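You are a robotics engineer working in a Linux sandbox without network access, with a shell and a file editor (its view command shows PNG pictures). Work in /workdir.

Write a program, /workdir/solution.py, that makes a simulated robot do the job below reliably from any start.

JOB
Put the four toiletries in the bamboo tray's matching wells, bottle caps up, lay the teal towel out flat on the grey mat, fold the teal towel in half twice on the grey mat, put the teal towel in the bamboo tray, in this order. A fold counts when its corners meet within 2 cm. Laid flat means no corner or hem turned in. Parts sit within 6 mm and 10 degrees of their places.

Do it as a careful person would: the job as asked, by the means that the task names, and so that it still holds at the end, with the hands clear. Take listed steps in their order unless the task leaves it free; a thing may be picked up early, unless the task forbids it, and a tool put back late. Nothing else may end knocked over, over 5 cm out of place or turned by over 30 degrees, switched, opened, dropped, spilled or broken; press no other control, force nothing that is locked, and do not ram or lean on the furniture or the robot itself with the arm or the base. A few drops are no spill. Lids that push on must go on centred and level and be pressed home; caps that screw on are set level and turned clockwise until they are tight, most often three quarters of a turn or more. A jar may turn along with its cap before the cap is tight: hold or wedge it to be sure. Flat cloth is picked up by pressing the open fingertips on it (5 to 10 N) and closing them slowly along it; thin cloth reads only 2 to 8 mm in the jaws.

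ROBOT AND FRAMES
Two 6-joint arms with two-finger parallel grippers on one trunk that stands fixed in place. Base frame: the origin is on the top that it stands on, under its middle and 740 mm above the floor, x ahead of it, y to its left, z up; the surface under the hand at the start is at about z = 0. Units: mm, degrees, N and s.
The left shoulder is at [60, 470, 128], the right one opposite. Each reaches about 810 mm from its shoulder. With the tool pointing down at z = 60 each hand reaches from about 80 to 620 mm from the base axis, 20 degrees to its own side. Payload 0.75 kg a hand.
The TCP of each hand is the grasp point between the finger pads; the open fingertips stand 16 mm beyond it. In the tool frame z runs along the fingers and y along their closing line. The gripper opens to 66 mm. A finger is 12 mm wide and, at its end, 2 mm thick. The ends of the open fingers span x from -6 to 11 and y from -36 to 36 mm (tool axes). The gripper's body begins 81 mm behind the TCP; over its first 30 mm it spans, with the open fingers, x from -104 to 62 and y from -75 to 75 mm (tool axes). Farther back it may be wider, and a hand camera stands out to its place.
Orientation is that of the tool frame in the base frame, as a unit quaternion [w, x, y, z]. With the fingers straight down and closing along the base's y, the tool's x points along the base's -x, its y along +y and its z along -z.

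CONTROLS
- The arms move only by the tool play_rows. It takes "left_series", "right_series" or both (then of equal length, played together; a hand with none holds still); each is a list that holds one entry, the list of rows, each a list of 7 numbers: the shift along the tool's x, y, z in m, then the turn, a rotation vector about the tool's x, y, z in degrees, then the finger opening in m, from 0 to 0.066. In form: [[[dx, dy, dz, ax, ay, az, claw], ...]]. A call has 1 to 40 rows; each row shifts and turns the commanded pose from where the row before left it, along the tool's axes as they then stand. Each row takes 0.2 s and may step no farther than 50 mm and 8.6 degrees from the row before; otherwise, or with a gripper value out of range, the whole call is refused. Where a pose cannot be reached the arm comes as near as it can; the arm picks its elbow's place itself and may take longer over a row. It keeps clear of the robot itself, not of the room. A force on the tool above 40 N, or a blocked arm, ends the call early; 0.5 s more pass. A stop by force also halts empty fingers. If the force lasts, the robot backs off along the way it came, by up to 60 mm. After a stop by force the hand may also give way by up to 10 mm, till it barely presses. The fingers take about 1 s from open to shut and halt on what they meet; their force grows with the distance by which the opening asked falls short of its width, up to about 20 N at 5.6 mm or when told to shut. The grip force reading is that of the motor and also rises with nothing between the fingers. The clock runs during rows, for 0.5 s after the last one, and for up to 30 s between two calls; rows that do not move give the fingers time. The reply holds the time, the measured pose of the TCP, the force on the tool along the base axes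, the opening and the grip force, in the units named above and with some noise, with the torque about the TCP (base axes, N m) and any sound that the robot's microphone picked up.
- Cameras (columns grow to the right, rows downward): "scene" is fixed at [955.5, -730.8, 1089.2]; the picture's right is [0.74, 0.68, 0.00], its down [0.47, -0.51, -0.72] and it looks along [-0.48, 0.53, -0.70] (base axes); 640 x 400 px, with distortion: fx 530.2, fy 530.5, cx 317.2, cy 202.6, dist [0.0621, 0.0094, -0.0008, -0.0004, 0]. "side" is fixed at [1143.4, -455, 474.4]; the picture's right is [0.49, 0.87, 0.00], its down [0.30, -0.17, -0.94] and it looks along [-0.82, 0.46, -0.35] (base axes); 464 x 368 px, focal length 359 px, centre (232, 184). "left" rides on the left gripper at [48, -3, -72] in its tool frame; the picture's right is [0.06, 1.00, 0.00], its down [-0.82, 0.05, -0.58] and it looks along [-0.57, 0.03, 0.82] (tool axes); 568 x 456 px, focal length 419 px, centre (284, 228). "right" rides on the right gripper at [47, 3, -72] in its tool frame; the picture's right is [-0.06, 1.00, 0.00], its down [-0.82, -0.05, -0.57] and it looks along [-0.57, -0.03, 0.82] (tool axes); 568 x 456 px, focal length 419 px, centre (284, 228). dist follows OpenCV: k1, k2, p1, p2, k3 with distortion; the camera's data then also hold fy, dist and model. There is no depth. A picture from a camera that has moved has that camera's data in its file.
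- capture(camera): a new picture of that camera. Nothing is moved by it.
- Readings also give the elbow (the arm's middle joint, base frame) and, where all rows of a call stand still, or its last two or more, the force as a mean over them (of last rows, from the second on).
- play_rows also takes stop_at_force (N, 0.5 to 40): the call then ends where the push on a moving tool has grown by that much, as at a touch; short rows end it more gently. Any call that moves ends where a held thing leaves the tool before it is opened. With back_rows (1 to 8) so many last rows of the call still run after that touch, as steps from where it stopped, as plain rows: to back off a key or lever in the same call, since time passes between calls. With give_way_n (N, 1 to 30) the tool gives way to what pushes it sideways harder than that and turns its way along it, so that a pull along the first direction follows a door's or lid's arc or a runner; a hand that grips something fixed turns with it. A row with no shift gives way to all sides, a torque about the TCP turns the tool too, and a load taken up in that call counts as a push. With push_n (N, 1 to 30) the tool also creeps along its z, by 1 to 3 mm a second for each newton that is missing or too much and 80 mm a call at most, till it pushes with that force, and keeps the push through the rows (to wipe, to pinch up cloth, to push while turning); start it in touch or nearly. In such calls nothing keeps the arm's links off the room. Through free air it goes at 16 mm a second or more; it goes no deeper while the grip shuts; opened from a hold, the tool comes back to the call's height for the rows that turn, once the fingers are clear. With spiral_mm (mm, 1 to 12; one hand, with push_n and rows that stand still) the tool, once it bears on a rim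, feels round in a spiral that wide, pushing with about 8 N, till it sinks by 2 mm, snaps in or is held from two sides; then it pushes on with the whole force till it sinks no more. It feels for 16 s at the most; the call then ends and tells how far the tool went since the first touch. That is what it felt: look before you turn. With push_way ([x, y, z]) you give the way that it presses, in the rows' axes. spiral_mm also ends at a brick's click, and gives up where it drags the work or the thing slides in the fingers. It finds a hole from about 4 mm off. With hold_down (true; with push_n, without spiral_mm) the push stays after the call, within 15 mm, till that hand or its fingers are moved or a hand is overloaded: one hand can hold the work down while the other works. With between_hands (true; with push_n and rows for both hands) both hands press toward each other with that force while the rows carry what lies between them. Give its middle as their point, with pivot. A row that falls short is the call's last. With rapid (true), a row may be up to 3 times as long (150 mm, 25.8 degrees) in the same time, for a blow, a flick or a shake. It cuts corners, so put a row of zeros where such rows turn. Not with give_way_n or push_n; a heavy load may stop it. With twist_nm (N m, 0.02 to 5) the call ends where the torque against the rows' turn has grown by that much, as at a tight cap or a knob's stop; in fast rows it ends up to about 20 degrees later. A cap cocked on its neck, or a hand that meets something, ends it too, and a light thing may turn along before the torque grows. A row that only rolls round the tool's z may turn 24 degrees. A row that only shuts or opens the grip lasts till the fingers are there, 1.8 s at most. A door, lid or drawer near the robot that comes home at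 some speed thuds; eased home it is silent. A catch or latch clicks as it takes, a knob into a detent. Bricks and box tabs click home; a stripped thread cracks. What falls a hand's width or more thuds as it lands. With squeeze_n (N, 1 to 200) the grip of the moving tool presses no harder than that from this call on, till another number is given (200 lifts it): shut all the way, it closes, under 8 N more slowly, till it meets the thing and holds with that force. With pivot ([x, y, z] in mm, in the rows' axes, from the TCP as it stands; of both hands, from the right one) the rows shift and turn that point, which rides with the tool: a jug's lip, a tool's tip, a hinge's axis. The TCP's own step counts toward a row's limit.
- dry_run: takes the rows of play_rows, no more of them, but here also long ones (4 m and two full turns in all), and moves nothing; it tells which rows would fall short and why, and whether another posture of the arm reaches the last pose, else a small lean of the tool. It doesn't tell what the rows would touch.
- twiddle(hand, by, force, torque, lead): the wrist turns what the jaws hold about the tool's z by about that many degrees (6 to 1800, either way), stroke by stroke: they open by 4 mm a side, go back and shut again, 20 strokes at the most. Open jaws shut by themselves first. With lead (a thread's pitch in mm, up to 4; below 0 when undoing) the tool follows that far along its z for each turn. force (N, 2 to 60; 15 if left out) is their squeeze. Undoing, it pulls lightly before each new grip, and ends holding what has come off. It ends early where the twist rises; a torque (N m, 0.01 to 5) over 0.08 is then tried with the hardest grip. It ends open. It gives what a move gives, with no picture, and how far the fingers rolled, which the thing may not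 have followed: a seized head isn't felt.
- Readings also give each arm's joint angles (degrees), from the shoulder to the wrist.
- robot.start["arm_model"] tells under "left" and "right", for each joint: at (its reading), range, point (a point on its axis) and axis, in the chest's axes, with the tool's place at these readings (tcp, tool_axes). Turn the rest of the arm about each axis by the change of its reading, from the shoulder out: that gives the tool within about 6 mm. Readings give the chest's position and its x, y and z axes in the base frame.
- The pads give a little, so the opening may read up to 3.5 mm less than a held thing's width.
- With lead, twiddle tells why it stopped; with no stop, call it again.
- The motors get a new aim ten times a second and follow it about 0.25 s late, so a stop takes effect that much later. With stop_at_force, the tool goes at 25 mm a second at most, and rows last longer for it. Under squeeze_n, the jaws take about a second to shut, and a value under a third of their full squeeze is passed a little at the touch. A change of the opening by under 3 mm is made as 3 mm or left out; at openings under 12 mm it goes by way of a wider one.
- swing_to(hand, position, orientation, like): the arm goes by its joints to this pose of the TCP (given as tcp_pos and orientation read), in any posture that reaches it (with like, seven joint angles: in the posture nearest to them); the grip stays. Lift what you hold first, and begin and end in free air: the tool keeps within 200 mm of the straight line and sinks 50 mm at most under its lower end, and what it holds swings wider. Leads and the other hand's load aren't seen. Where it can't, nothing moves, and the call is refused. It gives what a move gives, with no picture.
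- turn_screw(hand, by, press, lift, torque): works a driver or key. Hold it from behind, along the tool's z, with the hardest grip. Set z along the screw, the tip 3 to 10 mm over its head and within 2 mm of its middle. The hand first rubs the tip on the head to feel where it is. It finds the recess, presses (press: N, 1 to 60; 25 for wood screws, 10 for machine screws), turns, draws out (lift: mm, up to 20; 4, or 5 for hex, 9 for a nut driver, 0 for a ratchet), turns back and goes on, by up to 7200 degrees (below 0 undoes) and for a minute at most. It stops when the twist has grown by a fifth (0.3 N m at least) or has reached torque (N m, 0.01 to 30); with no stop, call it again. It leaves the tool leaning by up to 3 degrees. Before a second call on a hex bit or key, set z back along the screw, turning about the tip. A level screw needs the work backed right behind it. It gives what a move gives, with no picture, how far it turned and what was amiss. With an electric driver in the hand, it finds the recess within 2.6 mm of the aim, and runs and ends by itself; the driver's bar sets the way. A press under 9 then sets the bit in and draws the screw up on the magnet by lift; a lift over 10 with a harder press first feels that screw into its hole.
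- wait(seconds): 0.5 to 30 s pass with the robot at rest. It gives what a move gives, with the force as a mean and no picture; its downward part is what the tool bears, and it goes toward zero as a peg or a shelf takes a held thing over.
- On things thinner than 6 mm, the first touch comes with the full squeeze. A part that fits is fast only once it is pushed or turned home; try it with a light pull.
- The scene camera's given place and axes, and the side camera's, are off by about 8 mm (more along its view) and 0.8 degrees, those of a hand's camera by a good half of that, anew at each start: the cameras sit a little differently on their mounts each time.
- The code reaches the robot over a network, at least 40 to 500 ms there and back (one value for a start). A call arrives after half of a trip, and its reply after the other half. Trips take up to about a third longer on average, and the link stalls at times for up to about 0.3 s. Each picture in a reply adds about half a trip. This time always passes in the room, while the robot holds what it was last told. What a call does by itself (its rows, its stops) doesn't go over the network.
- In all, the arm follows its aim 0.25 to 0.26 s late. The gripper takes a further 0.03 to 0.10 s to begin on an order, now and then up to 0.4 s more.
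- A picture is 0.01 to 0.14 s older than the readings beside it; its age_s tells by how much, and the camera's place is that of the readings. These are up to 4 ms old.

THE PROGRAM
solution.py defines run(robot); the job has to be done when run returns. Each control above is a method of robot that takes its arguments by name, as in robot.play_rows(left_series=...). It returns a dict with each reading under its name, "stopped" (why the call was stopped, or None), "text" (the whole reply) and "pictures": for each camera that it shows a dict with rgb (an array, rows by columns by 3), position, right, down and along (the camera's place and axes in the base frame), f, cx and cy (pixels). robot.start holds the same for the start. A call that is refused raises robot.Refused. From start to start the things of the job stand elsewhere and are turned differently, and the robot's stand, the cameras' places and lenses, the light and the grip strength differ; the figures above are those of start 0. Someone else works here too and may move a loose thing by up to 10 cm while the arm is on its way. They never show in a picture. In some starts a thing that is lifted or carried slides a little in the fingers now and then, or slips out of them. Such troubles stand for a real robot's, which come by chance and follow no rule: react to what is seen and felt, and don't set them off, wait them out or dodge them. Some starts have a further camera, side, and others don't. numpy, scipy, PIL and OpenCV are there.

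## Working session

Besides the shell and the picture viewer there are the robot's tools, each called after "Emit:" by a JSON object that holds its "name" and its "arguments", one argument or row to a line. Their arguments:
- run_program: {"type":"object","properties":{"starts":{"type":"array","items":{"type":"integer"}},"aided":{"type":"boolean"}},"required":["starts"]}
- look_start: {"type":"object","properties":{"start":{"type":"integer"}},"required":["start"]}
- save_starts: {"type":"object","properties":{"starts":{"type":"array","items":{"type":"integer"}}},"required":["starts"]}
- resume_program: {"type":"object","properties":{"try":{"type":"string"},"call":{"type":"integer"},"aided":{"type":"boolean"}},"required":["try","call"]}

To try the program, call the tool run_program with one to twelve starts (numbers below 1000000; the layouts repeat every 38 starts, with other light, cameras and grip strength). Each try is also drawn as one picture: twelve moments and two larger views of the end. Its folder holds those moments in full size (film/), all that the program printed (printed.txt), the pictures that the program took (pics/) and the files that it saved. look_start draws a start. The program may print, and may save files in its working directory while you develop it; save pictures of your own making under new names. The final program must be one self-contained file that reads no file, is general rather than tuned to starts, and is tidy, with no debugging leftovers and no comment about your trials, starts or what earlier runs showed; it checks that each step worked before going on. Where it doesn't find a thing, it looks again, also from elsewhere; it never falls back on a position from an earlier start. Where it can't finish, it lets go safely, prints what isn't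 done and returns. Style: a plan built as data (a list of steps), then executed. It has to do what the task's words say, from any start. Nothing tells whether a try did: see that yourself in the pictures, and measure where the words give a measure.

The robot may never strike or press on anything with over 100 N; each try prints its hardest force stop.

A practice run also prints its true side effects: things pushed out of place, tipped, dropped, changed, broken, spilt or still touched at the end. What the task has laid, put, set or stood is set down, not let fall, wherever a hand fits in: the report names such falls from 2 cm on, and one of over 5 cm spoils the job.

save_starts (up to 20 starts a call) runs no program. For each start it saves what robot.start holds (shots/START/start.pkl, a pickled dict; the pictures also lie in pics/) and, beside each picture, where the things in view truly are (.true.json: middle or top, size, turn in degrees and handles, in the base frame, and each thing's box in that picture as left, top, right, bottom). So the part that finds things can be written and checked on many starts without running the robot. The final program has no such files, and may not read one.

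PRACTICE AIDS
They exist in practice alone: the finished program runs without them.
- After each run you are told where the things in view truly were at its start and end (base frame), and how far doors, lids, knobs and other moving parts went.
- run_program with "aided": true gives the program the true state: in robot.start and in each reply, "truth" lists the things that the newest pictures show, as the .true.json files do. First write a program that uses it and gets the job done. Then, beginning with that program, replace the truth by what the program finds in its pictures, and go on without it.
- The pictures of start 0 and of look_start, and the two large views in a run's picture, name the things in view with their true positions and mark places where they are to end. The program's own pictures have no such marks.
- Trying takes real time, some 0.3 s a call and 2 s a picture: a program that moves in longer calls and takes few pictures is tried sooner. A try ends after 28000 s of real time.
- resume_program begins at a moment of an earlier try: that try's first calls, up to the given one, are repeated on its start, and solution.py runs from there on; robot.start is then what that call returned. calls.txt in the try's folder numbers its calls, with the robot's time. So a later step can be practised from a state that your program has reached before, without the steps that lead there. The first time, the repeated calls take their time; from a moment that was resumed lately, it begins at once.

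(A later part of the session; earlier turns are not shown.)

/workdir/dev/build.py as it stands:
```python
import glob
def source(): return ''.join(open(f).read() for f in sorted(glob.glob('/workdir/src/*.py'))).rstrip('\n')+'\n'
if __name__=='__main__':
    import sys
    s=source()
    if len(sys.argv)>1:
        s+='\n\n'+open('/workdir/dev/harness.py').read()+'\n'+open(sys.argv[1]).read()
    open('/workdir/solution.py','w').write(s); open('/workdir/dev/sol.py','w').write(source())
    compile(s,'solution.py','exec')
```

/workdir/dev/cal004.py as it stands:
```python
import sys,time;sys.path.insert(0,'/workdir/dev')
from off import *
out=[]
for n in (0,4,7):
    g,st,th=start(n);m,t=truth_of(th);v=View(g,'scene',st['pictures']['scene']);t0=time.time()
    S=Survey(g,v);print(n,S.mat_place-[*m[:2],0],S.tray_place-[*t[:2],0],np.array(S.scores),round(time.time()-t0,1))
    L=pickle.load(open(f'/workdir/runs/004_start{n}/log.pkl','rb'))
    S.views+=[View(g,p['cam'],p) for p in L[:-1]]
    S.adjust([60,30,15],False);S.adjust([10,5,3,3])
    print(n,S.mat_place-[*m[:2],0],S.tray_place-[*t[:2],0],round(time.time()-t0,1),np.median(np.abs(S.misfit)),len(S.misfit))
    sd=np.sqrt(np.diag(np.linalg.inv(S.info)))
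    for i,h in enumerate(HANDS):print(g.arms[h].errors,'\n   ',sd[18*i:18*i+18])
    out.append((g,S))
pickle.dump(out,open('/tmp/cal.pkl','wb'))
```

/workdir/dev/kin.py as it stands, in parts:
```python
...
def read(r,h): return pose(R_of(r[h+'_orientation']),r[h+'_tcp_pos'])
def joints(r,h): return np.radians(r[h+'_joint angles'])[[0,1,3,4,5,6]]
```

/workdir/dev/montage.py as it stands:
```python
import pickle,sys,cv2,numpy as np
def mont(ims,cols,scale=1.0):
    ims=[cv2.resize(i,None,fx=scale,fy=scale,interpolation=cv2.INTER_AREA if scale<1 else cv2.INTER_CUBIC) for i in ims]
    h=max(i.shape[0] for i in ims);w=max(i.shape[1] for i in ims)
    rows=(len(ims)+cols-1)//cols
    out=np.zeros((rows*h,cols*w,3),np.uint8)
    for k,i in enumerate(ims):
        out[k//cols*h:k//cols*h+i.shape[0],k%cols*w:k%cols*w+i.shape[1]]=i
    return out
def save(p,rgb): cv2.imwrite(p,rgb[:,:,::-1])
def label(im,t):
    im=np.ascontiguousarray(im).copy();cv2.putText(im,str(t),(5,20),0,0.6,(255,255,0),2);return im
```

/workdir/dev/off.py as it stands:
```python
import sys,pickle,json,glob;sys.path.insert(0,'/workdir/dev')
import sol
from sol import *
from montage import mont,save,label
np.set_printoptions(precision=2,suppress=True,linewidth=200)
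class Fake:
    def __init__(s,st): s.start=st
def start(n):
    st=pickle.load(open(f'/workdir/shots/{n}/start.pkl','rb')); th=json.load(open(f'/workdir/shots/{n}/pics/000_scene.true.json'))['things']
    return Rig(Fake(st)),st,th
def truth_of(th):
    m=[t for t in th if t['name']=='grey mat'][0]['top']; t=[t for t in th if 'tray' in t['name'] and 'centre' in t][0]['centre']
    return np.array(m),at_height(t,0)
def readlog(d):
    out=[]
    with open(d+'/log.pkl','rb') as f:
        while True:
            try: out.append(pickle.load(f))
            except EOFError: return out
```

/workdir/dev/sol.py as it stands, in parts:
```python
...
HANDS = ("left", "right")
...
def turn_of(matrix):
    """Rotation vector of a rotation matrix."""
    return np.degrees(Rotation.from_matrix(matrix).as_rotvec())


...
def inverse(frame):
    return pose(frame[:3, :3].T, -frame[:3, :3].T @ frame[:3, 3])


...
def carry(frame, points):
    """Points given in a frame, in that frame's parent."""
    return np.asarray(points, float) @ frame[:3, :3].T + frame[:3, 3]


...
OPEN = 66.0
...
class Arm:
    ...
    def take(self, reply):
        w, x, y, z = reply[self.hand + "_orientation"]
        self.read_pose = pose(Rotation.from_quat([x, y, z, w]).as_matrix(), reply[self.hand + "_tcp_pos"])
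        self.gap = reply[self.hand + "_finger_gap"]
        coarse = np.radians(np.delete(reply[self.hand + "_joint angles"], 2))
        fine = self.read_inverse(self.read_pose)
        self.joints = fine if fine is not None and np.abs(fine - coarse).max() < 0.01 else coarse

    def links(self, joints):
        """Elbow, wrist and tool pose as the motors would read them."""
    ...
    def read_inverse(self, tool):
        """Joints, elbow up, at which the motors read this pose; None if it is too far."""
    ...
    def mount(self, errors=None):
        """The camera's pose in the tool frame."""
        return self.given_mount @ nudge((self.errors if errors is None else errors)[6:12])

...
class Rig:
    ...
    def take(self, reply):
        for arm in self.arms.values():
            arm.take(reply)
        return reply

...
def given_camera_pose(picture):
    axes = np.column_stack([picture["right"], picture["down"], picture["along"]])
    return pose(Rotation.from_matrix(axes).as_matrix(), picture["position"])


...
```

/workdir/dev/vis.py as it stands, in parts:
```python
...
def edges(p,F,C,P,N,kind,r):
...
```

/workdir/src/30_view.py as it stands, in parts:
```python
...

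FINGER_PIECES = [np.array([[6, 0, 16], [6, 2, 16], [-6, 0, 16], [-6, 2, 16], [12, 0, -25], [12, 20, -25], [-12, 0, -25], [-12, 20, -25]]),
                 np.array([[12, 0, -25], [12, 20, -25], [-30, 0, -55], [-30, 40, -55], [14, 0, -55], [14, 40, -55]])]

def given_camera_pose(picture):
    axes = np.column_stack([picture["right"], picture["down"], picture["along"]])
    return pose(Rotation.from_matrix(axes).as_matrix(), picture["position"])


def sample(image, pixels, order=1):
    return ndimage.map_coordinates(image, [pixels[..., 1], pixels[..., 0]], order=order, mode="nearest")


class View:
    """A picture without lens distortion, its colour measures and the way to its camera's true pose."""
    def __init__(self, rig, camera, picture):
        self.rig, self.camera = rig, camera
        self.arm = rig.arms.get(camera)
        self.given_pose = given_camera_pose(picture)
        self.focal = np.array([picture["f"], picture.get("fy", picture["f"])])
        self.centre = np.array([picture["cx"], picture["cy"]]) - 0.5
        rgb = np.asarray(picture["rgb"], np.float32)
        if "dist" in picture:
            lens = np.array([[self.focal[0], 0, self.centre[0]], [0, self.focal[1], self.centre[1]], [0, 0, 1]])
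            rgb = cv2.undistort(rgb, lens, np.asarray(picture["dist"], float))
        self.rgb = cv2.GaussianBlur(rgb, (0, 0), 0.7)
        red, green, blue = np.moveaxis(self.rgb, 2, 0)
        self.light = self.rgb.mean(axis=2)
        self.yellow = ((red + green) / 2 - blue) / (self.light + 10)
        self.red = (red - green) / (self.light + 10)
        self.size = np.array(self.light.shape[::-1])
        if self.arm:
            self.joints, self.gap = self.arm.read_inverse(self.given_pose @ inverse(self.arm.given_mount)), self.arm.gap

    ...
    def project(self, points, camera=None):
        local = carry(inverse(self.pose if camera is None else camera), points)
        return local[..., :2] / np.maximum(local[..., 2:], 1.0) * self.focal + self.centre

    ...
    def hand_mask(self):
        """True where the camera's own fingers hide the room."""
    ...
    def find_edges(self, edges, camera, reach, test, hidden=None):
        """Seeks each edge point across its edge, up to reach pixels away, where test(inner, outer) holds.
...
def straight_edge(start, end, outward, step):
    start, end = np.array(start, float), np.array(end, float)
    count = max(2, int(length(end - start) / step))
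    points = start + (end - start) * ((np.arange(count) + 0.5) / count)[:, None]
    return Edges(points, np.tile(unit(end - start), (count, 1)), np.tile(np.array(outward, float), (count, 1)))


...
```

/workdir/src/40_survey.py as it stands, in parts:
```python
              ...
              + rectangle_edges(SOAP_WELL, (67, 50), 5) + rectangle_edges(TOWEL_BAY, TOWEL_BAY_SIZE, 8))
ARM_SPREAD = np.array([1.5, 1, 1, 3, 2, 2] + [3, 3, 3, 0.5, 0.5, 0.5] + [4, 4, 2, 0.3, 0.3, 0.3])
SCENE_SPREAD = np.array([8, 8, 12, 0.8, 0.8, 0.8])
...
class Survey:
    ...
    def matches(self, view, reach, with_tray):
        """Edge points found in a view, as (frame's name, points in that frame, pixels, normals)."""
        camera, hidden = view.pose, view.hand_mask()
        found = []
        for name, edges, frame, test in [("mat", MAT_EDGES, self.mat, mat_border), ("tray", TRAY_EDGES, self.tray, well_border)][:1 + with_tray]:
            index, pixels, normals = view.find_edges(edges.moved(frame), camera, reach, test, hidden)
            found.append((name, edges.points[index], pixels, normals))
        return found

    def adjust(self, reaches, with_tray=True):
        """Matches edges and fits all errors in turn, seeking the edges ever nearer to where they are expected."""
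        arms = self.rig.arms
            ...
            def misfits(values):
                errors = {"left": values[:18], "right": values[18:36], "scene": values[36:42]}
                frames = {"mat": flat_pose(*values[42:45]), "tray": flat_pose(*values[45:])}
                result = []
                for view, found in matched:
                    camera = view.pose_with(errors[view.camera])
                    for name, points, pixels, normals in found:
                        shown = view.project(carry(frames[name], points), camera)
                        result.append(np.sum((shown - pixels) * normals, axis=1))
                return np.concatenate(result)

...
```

View /workdir/view/a.png

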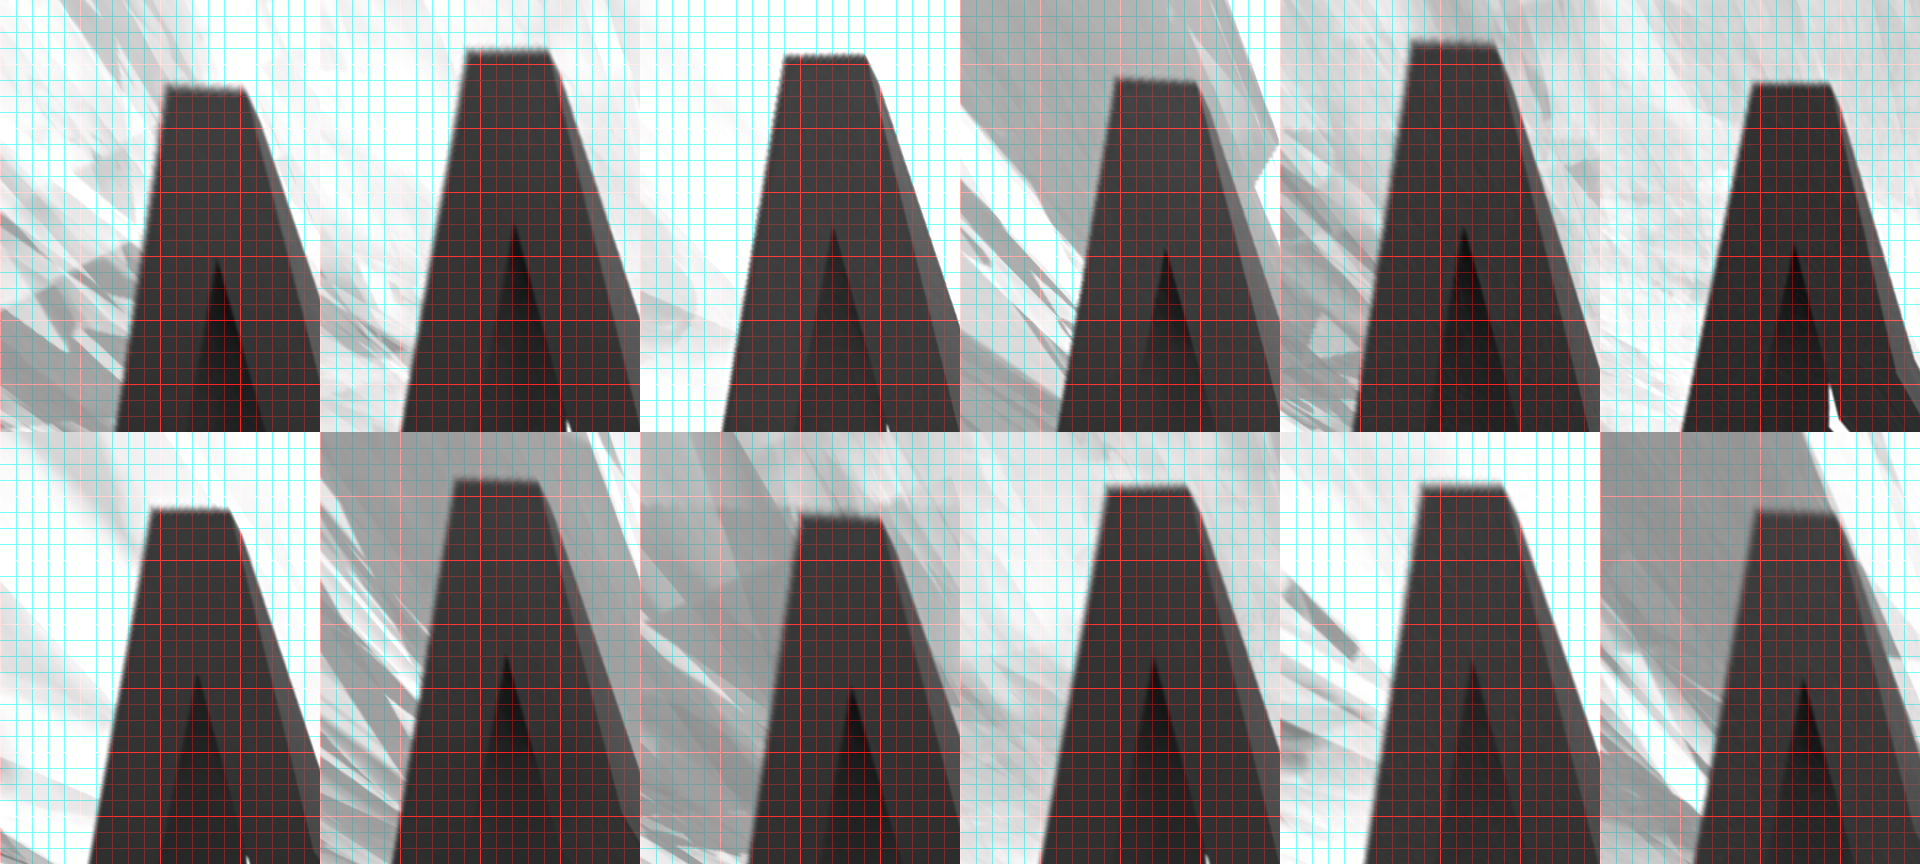

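```bash
cd /workdir; python3 - <<'E'
import sys,time;sys.path.insert(0,'/workdir/dev')
from off import *
for n in (0,4):
    g,st,th=start(n);L=pickle.load(open(f'/workdir/runs/004_start{n}/log.pkl','rb'))
    for h in HANDS:
      a=g.arms[h];print(n,h,a.given_mount[:3,3])
      for p in [p for p in L if p['cam']==h][2:9]:
        a.take(p['r']);M=inverse(a.read_pose)@given_camera_pose(p);q=np.radians(np.delete(p['r'][h+'_joint angles'],2))
        print('   ',M[:3,3],turn_of(a.given_mount[:3,:3].T@M[:3,:3]),np.degrees(q[5]).round(),(inverse(a.read_pose)@a.links(q)[2])[:3,3])
E
```

```text
0 left [ 48.54  -3.77 -71.46]
    [ 48.27  -3.34 -71.53] [-0.02 -0.09  0.  ] 37.0 [-0.26 -0.31 -0.42]
    [ 47.77  -3.96 -71.58] [ 0.05 -0.05  0.01] 4.0 [0.14 0.03 0.16]
    [ 46.7   -3.58 -71.46] [ 0.11 -0.03 -0.  ] -53.0 [ 0.05  0.16 -0.09]
    [ 46.58  -2.73 -71.6 ] [ 0.04 -0.04  0.09] -108.0 [-0.13  0.03  0.12]
    [ 47.28  -4.06 -71.81] [ 0.03 -0.    0.04] -26.0 [ 0.09 -0.04 -0.09]
    [ 48.64  -2.8  -71.68] [-0.01 -0.03 -0.04] 76.0 [0.13 0.07 0.07]
    [ 48.47  -1.91 -71.48] [ 0.02 -0.08 -0.03] 121.0 [ 0.26  0.04 -0.41]
0 right [ 47.68   3.34 -71.87]
    [ 47.7   3.3 -72.2] [0.03 0.09 0.11] 54.0 [-0.03 -0.24 -0.02]
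    [ 47.87   3.76 -71.81] [-0.03  0.04  0.02] 32.0 [0.29 0.35 0.47]
    [ 47.44   3.78 -72.15] [-0.09 -0.07  0.05] 46.0 [-0.05 -0.   -0.23]
    [ 48.19   3.47 -72.1 ] [ 0.21 -0.01  0.13] 74.0 [-0.1  -0.27 -0.21]
    [ 47.23   3.53 -71.64] [-0.04 -0.05 -0.02] -18.0 [-0.33  0.24 -0.42]
    [ 48.29   2.77 -71.73] [ 0.06 -0.03 -0.01] 136.0 [-0.26 -0.04  0.42]
    [ 48.46   2.37 -71.94] [0.06 0.04 0.05] 175.0 [-0.08 -0.02 -0.15]
4 left [ 47.    -2.01 -71.56]
    [ 46.97  -2.1  -71.67] [-0.03 -0.04  0.06] 38.0 [-0.32 -0.12 -0.17]
    [ 47.62  -1.97 -71.66] [-0.01 -0.09  0.03] 4.0 [-0.22 -0.19 -0.48]
    [ 48.22  -2.24 -71.27] [-0.07 -0.17  0.05] -51.0 [0.4 0.2 0.1]
    [ 48.37  -3.42 -71.25] [-0.04 -0.09 -0.02] -106.0 [-0.13 -0.26  0.73]
    [ 47.67  -1.76 -71.31] [ 0.01 -0.07  0.05] -24.0 [-0.21  0.09 -0.07]
    [ 46.83  -2.65 -71.36] [-0.05  0.02  0.02] 79.0 [ 0.38 -0.07  0.23]
    [ 46.87  -3.16 -71.63] [-0.02 -0.01  0.08] 124.0 [ 0.4  -0.1  -0.26]
4 right [ 47.01   2.32 -71.87]
    [ 47.61   2.05 -71.67] [0.01 0.03 0.  ] 43.0 [ 0.1  -0.02  0.02]
    [ 47.09   2.64 -71.62] [-0.22  0.18  0.12] 24.0 [ 0.11 -0.3   0.11]
    [ 47.44   1.95 -71.87] [-0.1  0.1 -0. ] 35.0 [ 0.08 -0.12 -0.37]
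    [ 47.06   2.97 -71.77] [-0.04 -0.03  0.14] 66.0 [0.15 0.2  0.13]
    [ 47.64   2.53 -71.89] [-0.09  0.02  0.  ] -28.0 [-0.13  0.21 -0.33]
    [ 46.88   3.13 -71.79] [0.01 0.03 0.  ] 124.0 [ 0.09 -0.05  0.25]
    [ 47.37   3.82 -71.56] [-0.01  0.03  0.04] 169.0 [0.06 0.41 0.26]
```

```bash
cd /workdir; python3 - <<'E'
s=open('src/30_view.py').read()
s=s.replace('self.arm.read_inverse(self.given_pose @ inverse(self.arm.given_mount)), self.arm.gap','self.arm.joints.copy(), self.arm.gap')
open('src/30_view.py','w').write(s)
s=open('dev/cal004.py').read()
s=s.replace("    S.views+=[View(g,p['cam'],p) for p in L[:-1]]","    for p in L[:-1]: g.take(p['r']);S.views.append(View(g,p['cam'],p))").replace(",'\\n   ',sd[18*i:18*i+18]","")
open('dev/cal004.py','w').write(s)
E
python3 dev/build.py; python3 dev/cal004.py; cat > dev/fing3.py <<'E'
import sys,time;sys.path.insert(0,'/workdir/dev')
from off import *
out=pickle.load(open('/tmp/cal.pkl','rb'));ims=[]
for g,S in out:
  for h in HANDS:
    V=[v for v in S.views if v.camera==h]; im=np.percentile([v.light for v in V],75,axis=0).astype('f4'); v=V[0]; M=v.arm.mount()
    for side in(-1,1):
        zs,xs=np.arange(24,-30,-.1),np.arange(-20,30,.1)
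        z,x=np.meshgrid(zs,xs,indexing='ij')
        a=sample(im,v.project(np.stack([x,0*x+33*side,z],-1),M))
        gz=-np.gradient(ndimage.gaussian_filter(a,2),axis=0);gx=np.gradient(ndimage.gaussian_filter(a,2),axis=1)
        tip=np.mean([zs[gz[:150,j].argmax()] for j in range(220,270)])
        lo=np.polyfit(zs[150:480],[xs[gx[i,:220].argmin()] for i in range(150,480)],1)
        hi=np.polyfit(zs[170:330],[xs[280+gx[i,280:].argmax()] for i in range(170,330)],1)
        print(h,side,'tip %.2f'%tip,'lo',np.polyval(lo,[16,-24]),'hi',np.polyval(hi,[7,-9]))
E
python3 dev/fing3.py
```

```text
0 [ 4.1  -1.59 -0.25] [ 5.57 -0.67 -0.15] [0.25 0.31] 0.7
0 [-2.25 -1.97 -0.24] [-0.6  -1.46 -0.25] 4.5 0.25783527678304896 4250
[-0.08  0.45  0.08  1.02 -0.49  2.41  0.37  1.72 -3.06  0.57  0.16 -0.08 -0.46  0.63  1.78  0.02 -0.35  0.  ]
[-0.35 -0.26  0.16  0.48  1.41  1.65 -2.1  -1.72  2.5   0.44  0.24  0.35  1.46 -0.54  0.16  0.14  0.16 -0.01]
4 [-3.06 -0.58 -0.19] [-2.05  0.07 -0.16] [0.29 0.38] 0.7
4 [0.33 3.9  0.54] [-3.57  3.74  0.54] 4.6 0.3018950061591821 3572
[ 1.14  0.06  0.38 -4.93  1.61 -1.51 -4.56  2.13  3.73  0.14 -0.29  0.03  2.72 -1.62  1.56  0.41 -0.19 -0.05]
[ 0.97  0.22 -0.06 -0.91 -2.62 -0.39 -1.17 -3.45  4.94 -0.05  0.18  0.13 -3.79 -0.56 -1.84 -0.2  -0.41  0.04]
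7 [-3.22  5.54 -0.37] [-0.41  5.96 -0.43] [0.29 0.37] 0.7
7 [ 0.02 -2.3  -0.18] [ 1.24 -1.73 -0.2 ] 4.6 0.29692658764894464 4324
[-0.2   0.24  0.14  1.24 -1.04  1.45 -0.25 -0.85 -0.43 -0.05 -0.12 -0.19 -0.89 -0.33  1.53 -0.11 -0.11  0.02]
[ 0.79 -0.61  0.26 -3.27  0.57  0.45 -4.57 -1.3  -0.59 -0.27 -0.32 -0.06  0.36  1.7  -1.55 -0.27  0.25  0.03]
left -1 tip 15.97 lo [-1.76 -7.87] hi [11.84 17.25]
left 1 tip 16.18 lo [-1.6  -8.68] hi [11.76 16.98]
right -1 tip 16.93 lo [-1.27 -7.9 ] hi [12.67 18.  ]
right 1 tip 15.97 lo [-1.56 -7.78] hi [12.58 17.91]
left -1 tip 16.27 lo [-1.7  -7.91] hi [11.75 16.75]
left 1 tip 16.16 lo [-1.6  -9.67] hi [11.45 16.18]
right -1 tip 15.98 lo [-1.05 -7.93] hi [12.35 17.71]
right 1 tip 16.83 lo [-1.77 -8.38] hi [20.35 26.19]
left -1 tip 14.80 lo [-1.36 -7.46] hi [11.82 17.34]
left 1 tip 16.34 lo [-1.82 -8.91] hi [11.77 17.1 ]
right -1 tip 16.30 lo [-1.64 -7.74] hi [12.1  17.58]
right 1 tip 14.64 lo [-0.64 -7.68] hi [13.62 17.74]
```

```bash
cd /workdir; python3 - <<'E'
s=open('src/30_view.py').read()
a=s.index('FINGER_PIECES = ');b=s.index('def given_camera_pose')
s=s[:a]+'''FINGER_PIECES = [np.array([[x, y, z] for z, xs, ys in piece for x in xs for y in ys], float) for piece in (
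    [(16, (-2, 10), (0, 2)), (-24, (-8, 19), (0, 14)), (-52, (-13, 24), (0, 24))],
    [(-42, (-30, 24), (2, 45)), (-60, (-60, 24), (2, 45))])]


'''+s[b:]
open('src/30_view.py','w').write(s)
s=open('src/40_survey.py').read()
s=s.replace('''            found.append((name, edges.points[index], pixels, normals))
''','''            found.append((name, edges.points[index], pixels, normals))
        if view.arm and view.gap > OPEN - 0.5:
            index, pixels, normals = view.find_edges(FINGER_EDGES, view.arm.mount(), 1.5 * reach, finger_border)
            found.append(("fingers", FINGER_EDGES.points[index], pixels, normals))
''')
s=s.replace('''                        shown = view.project(carry(frames[name], points), camera)
''','''                        if name == "fingers":
                            shown = view.project(points, view.arm.mount(errors[view.camera]))
                        else:
                            shown = view.project(carry(frames[name], points), camera)
''')
s=s.replace('''ARM_SPREAD =''','''FINGER_EDGES = (straight_edge([0.5, 33, 16], [8, 33, 16], [0, 0, 1], 1.2) + straight_edge([-1.8, 33, 14], [-6.7, 33, -16], [-1, 0, 0], 3)
                + straight_edge([0.5, -33, 16], [8, -33, 16], [0, 0, 1], 1.2) + straight_edge([-1.8, -33, 14], [-6.7, -33, -16], [-1, 0, 0], 3))
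ARM_SPREAD =''')
open('src/40_survey.py','w').write(s)
E
python3 dev/build.py; python3 dev/cal004.py; python3 - <<'E'
import sys,time;sys.path.insert(0,'/workdir/dev')
from off import *
out=pickle.load(open('/tmp/cal.pkl','rb'));g,S=out[0];ims=[]
vs=[S.views[1],S.views[2]]
p=json.load(open('/workdir/runs/003_start0/pics/012_right.json'));p['rgb']=cv2.imread('/workdir/runs/003_start0/pics/012_right.png')[:,:,::-1];g.arms['right'].gap=0;vs.append(View(g,'right',p))
for v in vs:
    im=np.clip(v.rgb*1.5,0,255).astype('u1');m=v.hand_mask().astype('u1');im[cv2.morphologyEx(m,cv2.MORPH_GRADIENT,np.ones((2,2)))>0]=[255,0,0];ims.append(im)
save('/workdir/view/a.png',mont(ims,3,.8))
E
```

```text
0 [ 4.1  -1.59 -0.25] [ 5.57 -0.67 -0.15] [0.25 0.31] 0.7
0 [-2.19 -2.17 -0.25] [-0.54 -1.66 -0.24] 5.3 0.2152197859334592 5265
[-0.08  0.39  0.07  1.01 -0.46  2.35  0.4   1.6  -3.28  0.53  0.18 -0.14 -0.44  0.35  1.56  0.04 -0.3   0.01]
[-0.36 -0.46  0.32  0.45  1.37  2.   -2.57 -1.07  2.33  0.51  0.45  0.07  1.46 -0.2  -0.98  0.18  0.17 -0.01]
4 [-3.06 -0.58 -0.19] [-2.05  0.07 -0.16] [0.29 0.38] 0.7
4 [0.32 3.87 0.54] [-3.45  3.75  0.53] 5.0 0.2564343077966169 4606
[ 1.16 -0.14  0.34 -4.97  1.74 -1.88 -4.76  1.9   3.36  0.06 -0.1  -0.3   2.75 -1.73  0.58  0.47 -0.07 -0.04]
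[ 0.95  0.17 -0.01 -0.92 -2.63 -0.49 -0.83 -3.13  4.61 -0.02  0.07  0.19 -3.77 -0.41 -2.36 -0.16 -0.42  0.04]
7 [-3.22  5.54 -0.37] [-0.41  5.96 -0.43] [0.29 0.37] 0.7
7 [ 0.33 -2.21 -0.18] [ 1.48 -1.67 -0.17] 4.9 0.2694508787366044 5335
[-0.19  0.15  0.07  1.24 -0.96  1.61  0.31 -1.28 -0.29 -0.13 -0.28 -0.1  -0.81 -0.25  1.33 -0.06 -0.02  0.02]
[ 0.83 -0.63  0.22 -3.31  0.54  0.93 -5.27 -1.37  0.05 -0.27 -0.04 -0.38  0.24  1.58 -1.33 -0.34  0.28  0.03]
```

View /workdir/view/a.png

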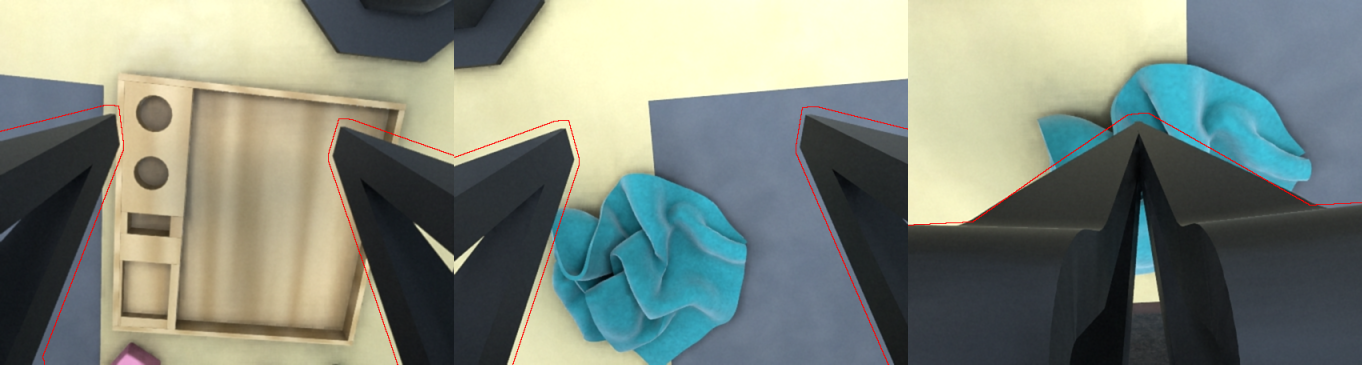

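```bash
cd /workdir && cat src/10_head.py src/20_arm.py
```

```text
"""Packs a bamboo tray: four toiletries go into their wells, then a towel is laid flat, folded twice and put in.

Lengths are in mm. Angles given as plain numbers are in degrees; joint vectors are in radians.
Poses are 4 x 4 matrices in the base frame unless their name says otherwise.
"""
import itertools
from dataclasses import dataclass

import cv2
import numpy as np
from scipy import ndimage
from scipy.optimize import least_squares, minimize
from scipy.spatial.transform import Rotation

HANDS = ("left", "right")
UP = np.array([0.0, 0.0, 1.0])


class Failed(Exception):
    """A step could not be done."""


# ---------------------------------------------------------------- geometry

def spin(axis, angle):
    """Rotation by an angle in radians about axis 0, 1 or 2."""
    c, s = np.cos(angle), np.sin(angle)
    i, j = (axis + 1) % 3, (axis + 2) % 3
    matrix = np.eye(3)
    matrix[i, i], matrix[i, j], matrix[j, i], matrix[j, j] = c, -s, s, c
    return matrix


def turn(degrees):
    """Rotation matrix of a rotation vector."""
    return cv2.Rodrigues(np.radians(np.asarray(degrees, float)))[0]


def turn_of(matrix):
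    """Rotation vector of a rotation matrix."""
    return np.degrees(Rotation.from_matrix(matrix).as_rotvec())


def pose(rotation, position):
    matrix = np.eye(4)
    matrix[:3, :3], matrix[:3, 3] = rotation, position
    return matrix


def inverse(frame):
    return pose(frame[:3, :3].T, -frame[:3, :3].T @ frame[:3, 3])


def nudge(six):
    """Pose of a shift and a rotation vector."""
    return pose(turn(six[3:6]), six[:3])


def flat_pose(x, y, yaw):
    return pose(spin(2, np.radians(yaw)), [x, y, 0.0])


def shifted(frame, by):
    return pose(frame[:3, :3], frame[:3, 3] + by)


def carry(frame, points):
    """Points given in a frame, in that frame's parent."""
    return np.asarray(points, float) @ frame[:3, :3].T + frame[:3, 3]


def blend(a, b, share):
    return pose(a[:3, :3] @ turn(share * turn_of(a[:3, :3].T @ b[:3, :3])), a[:3, 3] + share * (b[:3, 3] - a[:3, 3]))


def length(vector):
    return np.linalg.norm(vector, axis=-1)


def unit(vector):
    return vector / np.maximum(length(vector), 1e-9)[..., None]


def heading(vector):
    return np.degrees(np.arctan2(vector[1], vector[0]))


def along(degrees):
    """Level unit vector with this heading."""
    return np.array([np.cos(np.radians(degrees)), np.sin(np.radians(degrees)), 0.0])


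def wrapped(degrees, period=360.0):
    return (degrees + period / 2) % period - period / 2


def at_height(point, z):
    return np.array([point[0], point[1], z], float)


def pointing(yaw=0.0, lean=0.0, toward=None):
    """Tool rotation: fingers down and turned by yaw, then leant so that they point toward a heading."""
    axis = along((yaw if toward is None else toward) - 90.0)
    return turn(lean * axis) @ spin(2, np.radians(yaw)) @ np.diag([-1.0, 1.0, -1.0])


# ---------------------------------------------------------------- arms

UPPER_ARM = np.array([59.55, 0.0, 300.0])
FOREARM = 300.0
WRIST_TO_TCP = 199.75
FINGER_TIP = 16.0
OPEN = 66.0
JOINT_RANGE = np.radians([[-120, 120], [-30, 68], [6, 170], [-120, 120], [8, 124], [-171, 171]])
ROW_TIME = 0.2


class Arm:
    """Kinematics of one arm, with the errors of its readings and the lag of its soft joints."""

    def __init__(self, hand, start):
        self.hand = hand
        self.sense = -1.0 if hand == "left" else 1.0
        self.shoulder = np.add(start["arm_model"][hand]["point"][1], start["chest position"]).round()
        self.errors = np.zeros(18)  # joint zeros, then shift and turn of the camera's mount and of the arm's foot
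        self.take(start)
        self.command = self.joints.copy()
        self.opening = min(self.gap, OPEN)
        self.given_mount = inverse(self.read_pose) @ given_camera_pose(start["pictures"][hand])

    def take(self, reply):
        w, x, y, z = reply[self.hand + "_orientation"]
        self.read_pose = pose(Rotation.from_quat([x, y, z, w]).as_matrix(), reply[self.hand + "_tcp_pos"])
        self.gap = reply[self.hand + "_finger_gap"]
        coarse = np.radians(np.delete(reply[self.hand + "_joint angles"], 2))
        fine = self.read_inverse(self.read_pose)
        self.joints = fine if fine is not None and np.abs(fine - coarse).max() < 0.01 else coarse

    def links(self, joints):
        """Elbow, wrist and tool pose as the motors would read them."""
        upper = spin(2, self.sense * joints[0]) @ spin(1, joints[1])
        fore = upper @ spin(1, joints[2])
        tool = fore @ spin(2, self.sense * joints[3]) @ spin(1, joints[4]) @ spin(2, self.sense * joints[5])
        elbow = self.shoulder + upper @ UPPER_ARM
        wrist = elbow + fore[:, 2] * FOREARM
        return elbow, wrist, pose(tool, wrist + tool[:, 2] * WRIST_TO_TCP)

    def read_inverse(self, tool):
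        """Joints, elbow up, at which the motors read this pose; None if it is too far."""
        wrist = tool[:3, 3] - tool[:3, 2] * WRIST_TO_TCP - self.shoulder
        upper, span = length(UPPER_ARM), length(wrist)
        cosine = (span ** 2 - upper ** 2 - FOREARM ** 2) / (2 * upper * FOREARM)
        if abs(cosine) > 1:
            return None
        bend, crank, swivel = np.arccos(cosine), np.arctan2(UPPER_ARM[0], UPPER_ARM[2]), np.arctan2(wrist[1], wrist[0])
        raised = np.arccos(wrist[2] / span) - np.arctan2(FOREARM * np.sin(bend), upper + FOREARM * cosine)
        rest = (spin(2, swivel) @ spin(1, raised + bend)).T @ tool[:3, :3]
        return np.array([self.sense * swivel, raised - crank, bend + crank, self.sense * np.arctan2(rest[1, 2], rest[0, 2]),
                         np.arccos(np.clip(rest[2, 2], -1, 1)), self.sense * np.arctan2(rest[2, 1], -rest[2, 0])])

    def foot(self, errors):
        pivot = pose(np.eye(3), at_height(self.shoulder, 0))
        return pivot @ nudge(errors[12:]) @ inverse(pivot)

    def true_pose(self, joints, errors=None):
        errors = self.errors if errors is None else errors
        return self.foot(errors) @ self.links(joints + np.radians(errors[:6]))[2]

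    def mount(self, errors=None):
        """The camera's pose in the tool frame."""
        return self.given_mount @ nudge((self.errors if errors is None else errors)[6:12])

    @property
    def pose(self):
        return self.true_pose(self.joints)

    def solve(self, tool):
        """Readings at which the tool truly has this pose; None if the arm cannot take it."""
        joints = self.read_inverse(inverse(self.foot(self.errors)) @ tool)
        if joints is None:
            return None
        joints = joints - np.radians(self.errors[:6])
        inside = np.all(joints > JOINT_RANGE[:, 0]) and np.all(joints < JOINT_RANGE[:, 1])
        return joints if inside and joints[2] > np.radians(22) else None

    def softness(self, joints):
        """How far weight pulls each joint from its command, and how far friction lets it lag."""
        out = length((self.links(joints)[1] - self.shoulder)[:2])
        return np.radians([[0, 0.00235 * out, 0.47, 0, 0, 0], [0.14, 0.2 + 0.0014 * out, 0.48, 0.15, 0.28, 0.17]])

    def commands(self, path):
        """Joint commands that lead the soft joints, against weight and friction, along a path of readings."""
        lead = self.command - self.joints + self.softness(self.joints)[0]
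        last, result = self.joints, []
        for joints in path:
            sag, friction = self.softness(joints)
            lead = np.clip(lead + 12 * (joints - last), -friction, friction)
            result.append(joints - sag + lead)
            last = joints
        return result

    def rows(self, commands, openings):
        poses = [self.links(joints)[2] for joints in [self.command] + commands]
        steps = [inverse(a) @ b for a, b in zip(poses, poses[1:])]
        return [[float(v) for v in (*step[:3, 3] / 1000, *turn_of(step[:3, :3]), opening / 1000)]
                for step, opening in zip(steps, openings)]


class Rig:
    """Moves the two arms in true coordinates and takes pictures."""

    def __init__(self, robot):
        self.robot = robot
        self.arms = {hand: Arm(hand, robot.start) for hand in HANDS}
        self.scene_error = np.zeros(6)

    def take(self, reply):
        for arm in self.arms.values():
            arm.take(reply)
        return reply

    def swing(self, hand, tool):
        """Goes to a pose through free air; afterwards the commanded pose is known exactly."""
        arm = self.arms[hand]
        joints = arm.solve(tool)
        if joints is None:
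            raise Failed(f"the {hand} hand cannot reach {tool[:3, 3].round()}")
        command = joints - arm.softness(joints)[0]
        aim = arm.links(command)[2]
        x, y, z, w = Rotation.from_matrix(aim[:3, :3]).as_quat().tolist()
        reply = self.take(self.robot.swing_to(hand=hand, position=aim[:3, 3].tolist(), orientation=[w, x, y, z],
                                              like=np.insert(np.degrees(command), 2, 0.0).tolist()))
        arm.command = arm.joints.copy() if reply["stopped"] else command

    def move(self, ways, speed=200.0, openings=None, rest=0, **options):
        """Takes each hand through its poses (as many for each), in step; returns why it stopped, or None."""
        ways = {hand: [self.arms[hand].pose] + (way if isinstance(way, list) else [way]) for hand, way in ways.items()}
        legs = np.max([[max(length(b[:3, 3] - a[:3, 3]) / speed, length(turn_of(a[:3, :3].T @ b[:3, :3])) / 34, 1e-6)
                        for a, b in zip(way, way[1:])] for way in ways.values()], axis=0)
        ends = np.r_[0, np.cumsum(legs)]
        count = int(np.ceil(ends[-1] / ROW_TIME + 0.5))
        pace = np.minimum(1, np.minimum(np.arange(count) + 1.0, count - np.arange(count) - 0.4) / 2)
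        count += int(pace.sum() * ROW_TIME < ends[-1])
        pace = np.minimum(1, np.minimum(np.arange(count) + 1.0, count - np.arange(count) - 0.4) / 2)
        marks = np.interp(np.cumsum(pace) / pace.sum() * ends[-1], ends, np.arange(len(ends)))
        paths = {}
        for hand, way in ways.items():
            legs_at = np.minimum(marks.astype(int), len(way) - 2)
            paths[hand] = [self.arms[hand].solve(blend(way[i], way[i + 1], m - i)) for i, m in zip(legs_at, marks)]
            if any(joints is None for joints in paths[hand]):
                raise Failed(f"the {hand} hand cannot follow the way to {way[-1][:3, 3].round()}")
        return self.follow({hand: path + path[-1:] * rest for hand, path in paths.items()}, openings, **options)

    def follow(self, paths, openings=None, **options):
        """Plays paths of joint readings, changing the openings evenly on the way."""
        return self.play({hand: self.arms[hand].commands(path) for hand, path in paths.items()}, openings, **options)

    def play(self, commands, openings=None, **options):
        rows = {}
        for hand, series in commands.items():
            arm = self.arms[hand]
            final = (openings or {}).get(hand, arm.opening)
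            rows[hand] = arm.rows(series, np.linspace(arm.opening, final, len(series) + 1)[1:])
            arm.opening = final
        count = len(next(iter(rows.values())))
        for part in np.array_split(np.arange(count), int(np.ceil(count / 40))):
            series = {hand + "_series": [[rows[hand][i] for i in part]] for hand in rows}
            reply = self.take(self.robot.play_rows(**series, **options))
            for hand in rows:
                arm = self.arms[hand]
                arm.command = arm.joints.copy() if reply["stopped"] else commands[hand][part[-1]]
            if reply["stopped"]:
                return reply["stopped"]
        return None

    def grip(self, openings, seconds=0.2, **options):
        """Works the fingers while the arms stand still."""
        count = max(1, round(seconds / ROW_TIME))
        return self.play({hand: [self.arms[hand].command] * count for hand in openings}, openings, **options)

    def settle(self, goals, within=0.8, tries=4):
        """Creeps up to poses until the readings agree with them."""
        for _ in range(tries):
            off = {hand: goal for hand, goal in goals.items() if length(self.arms[hand].pose[:3, 3] - goal[:3, 3]) > within}
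            if not off:
                return
            self.move(off, speed=30)

    def look(self, camera):
        return View(self, camera, self.robot.capture(camera=camera)["pictures"][camera])
```

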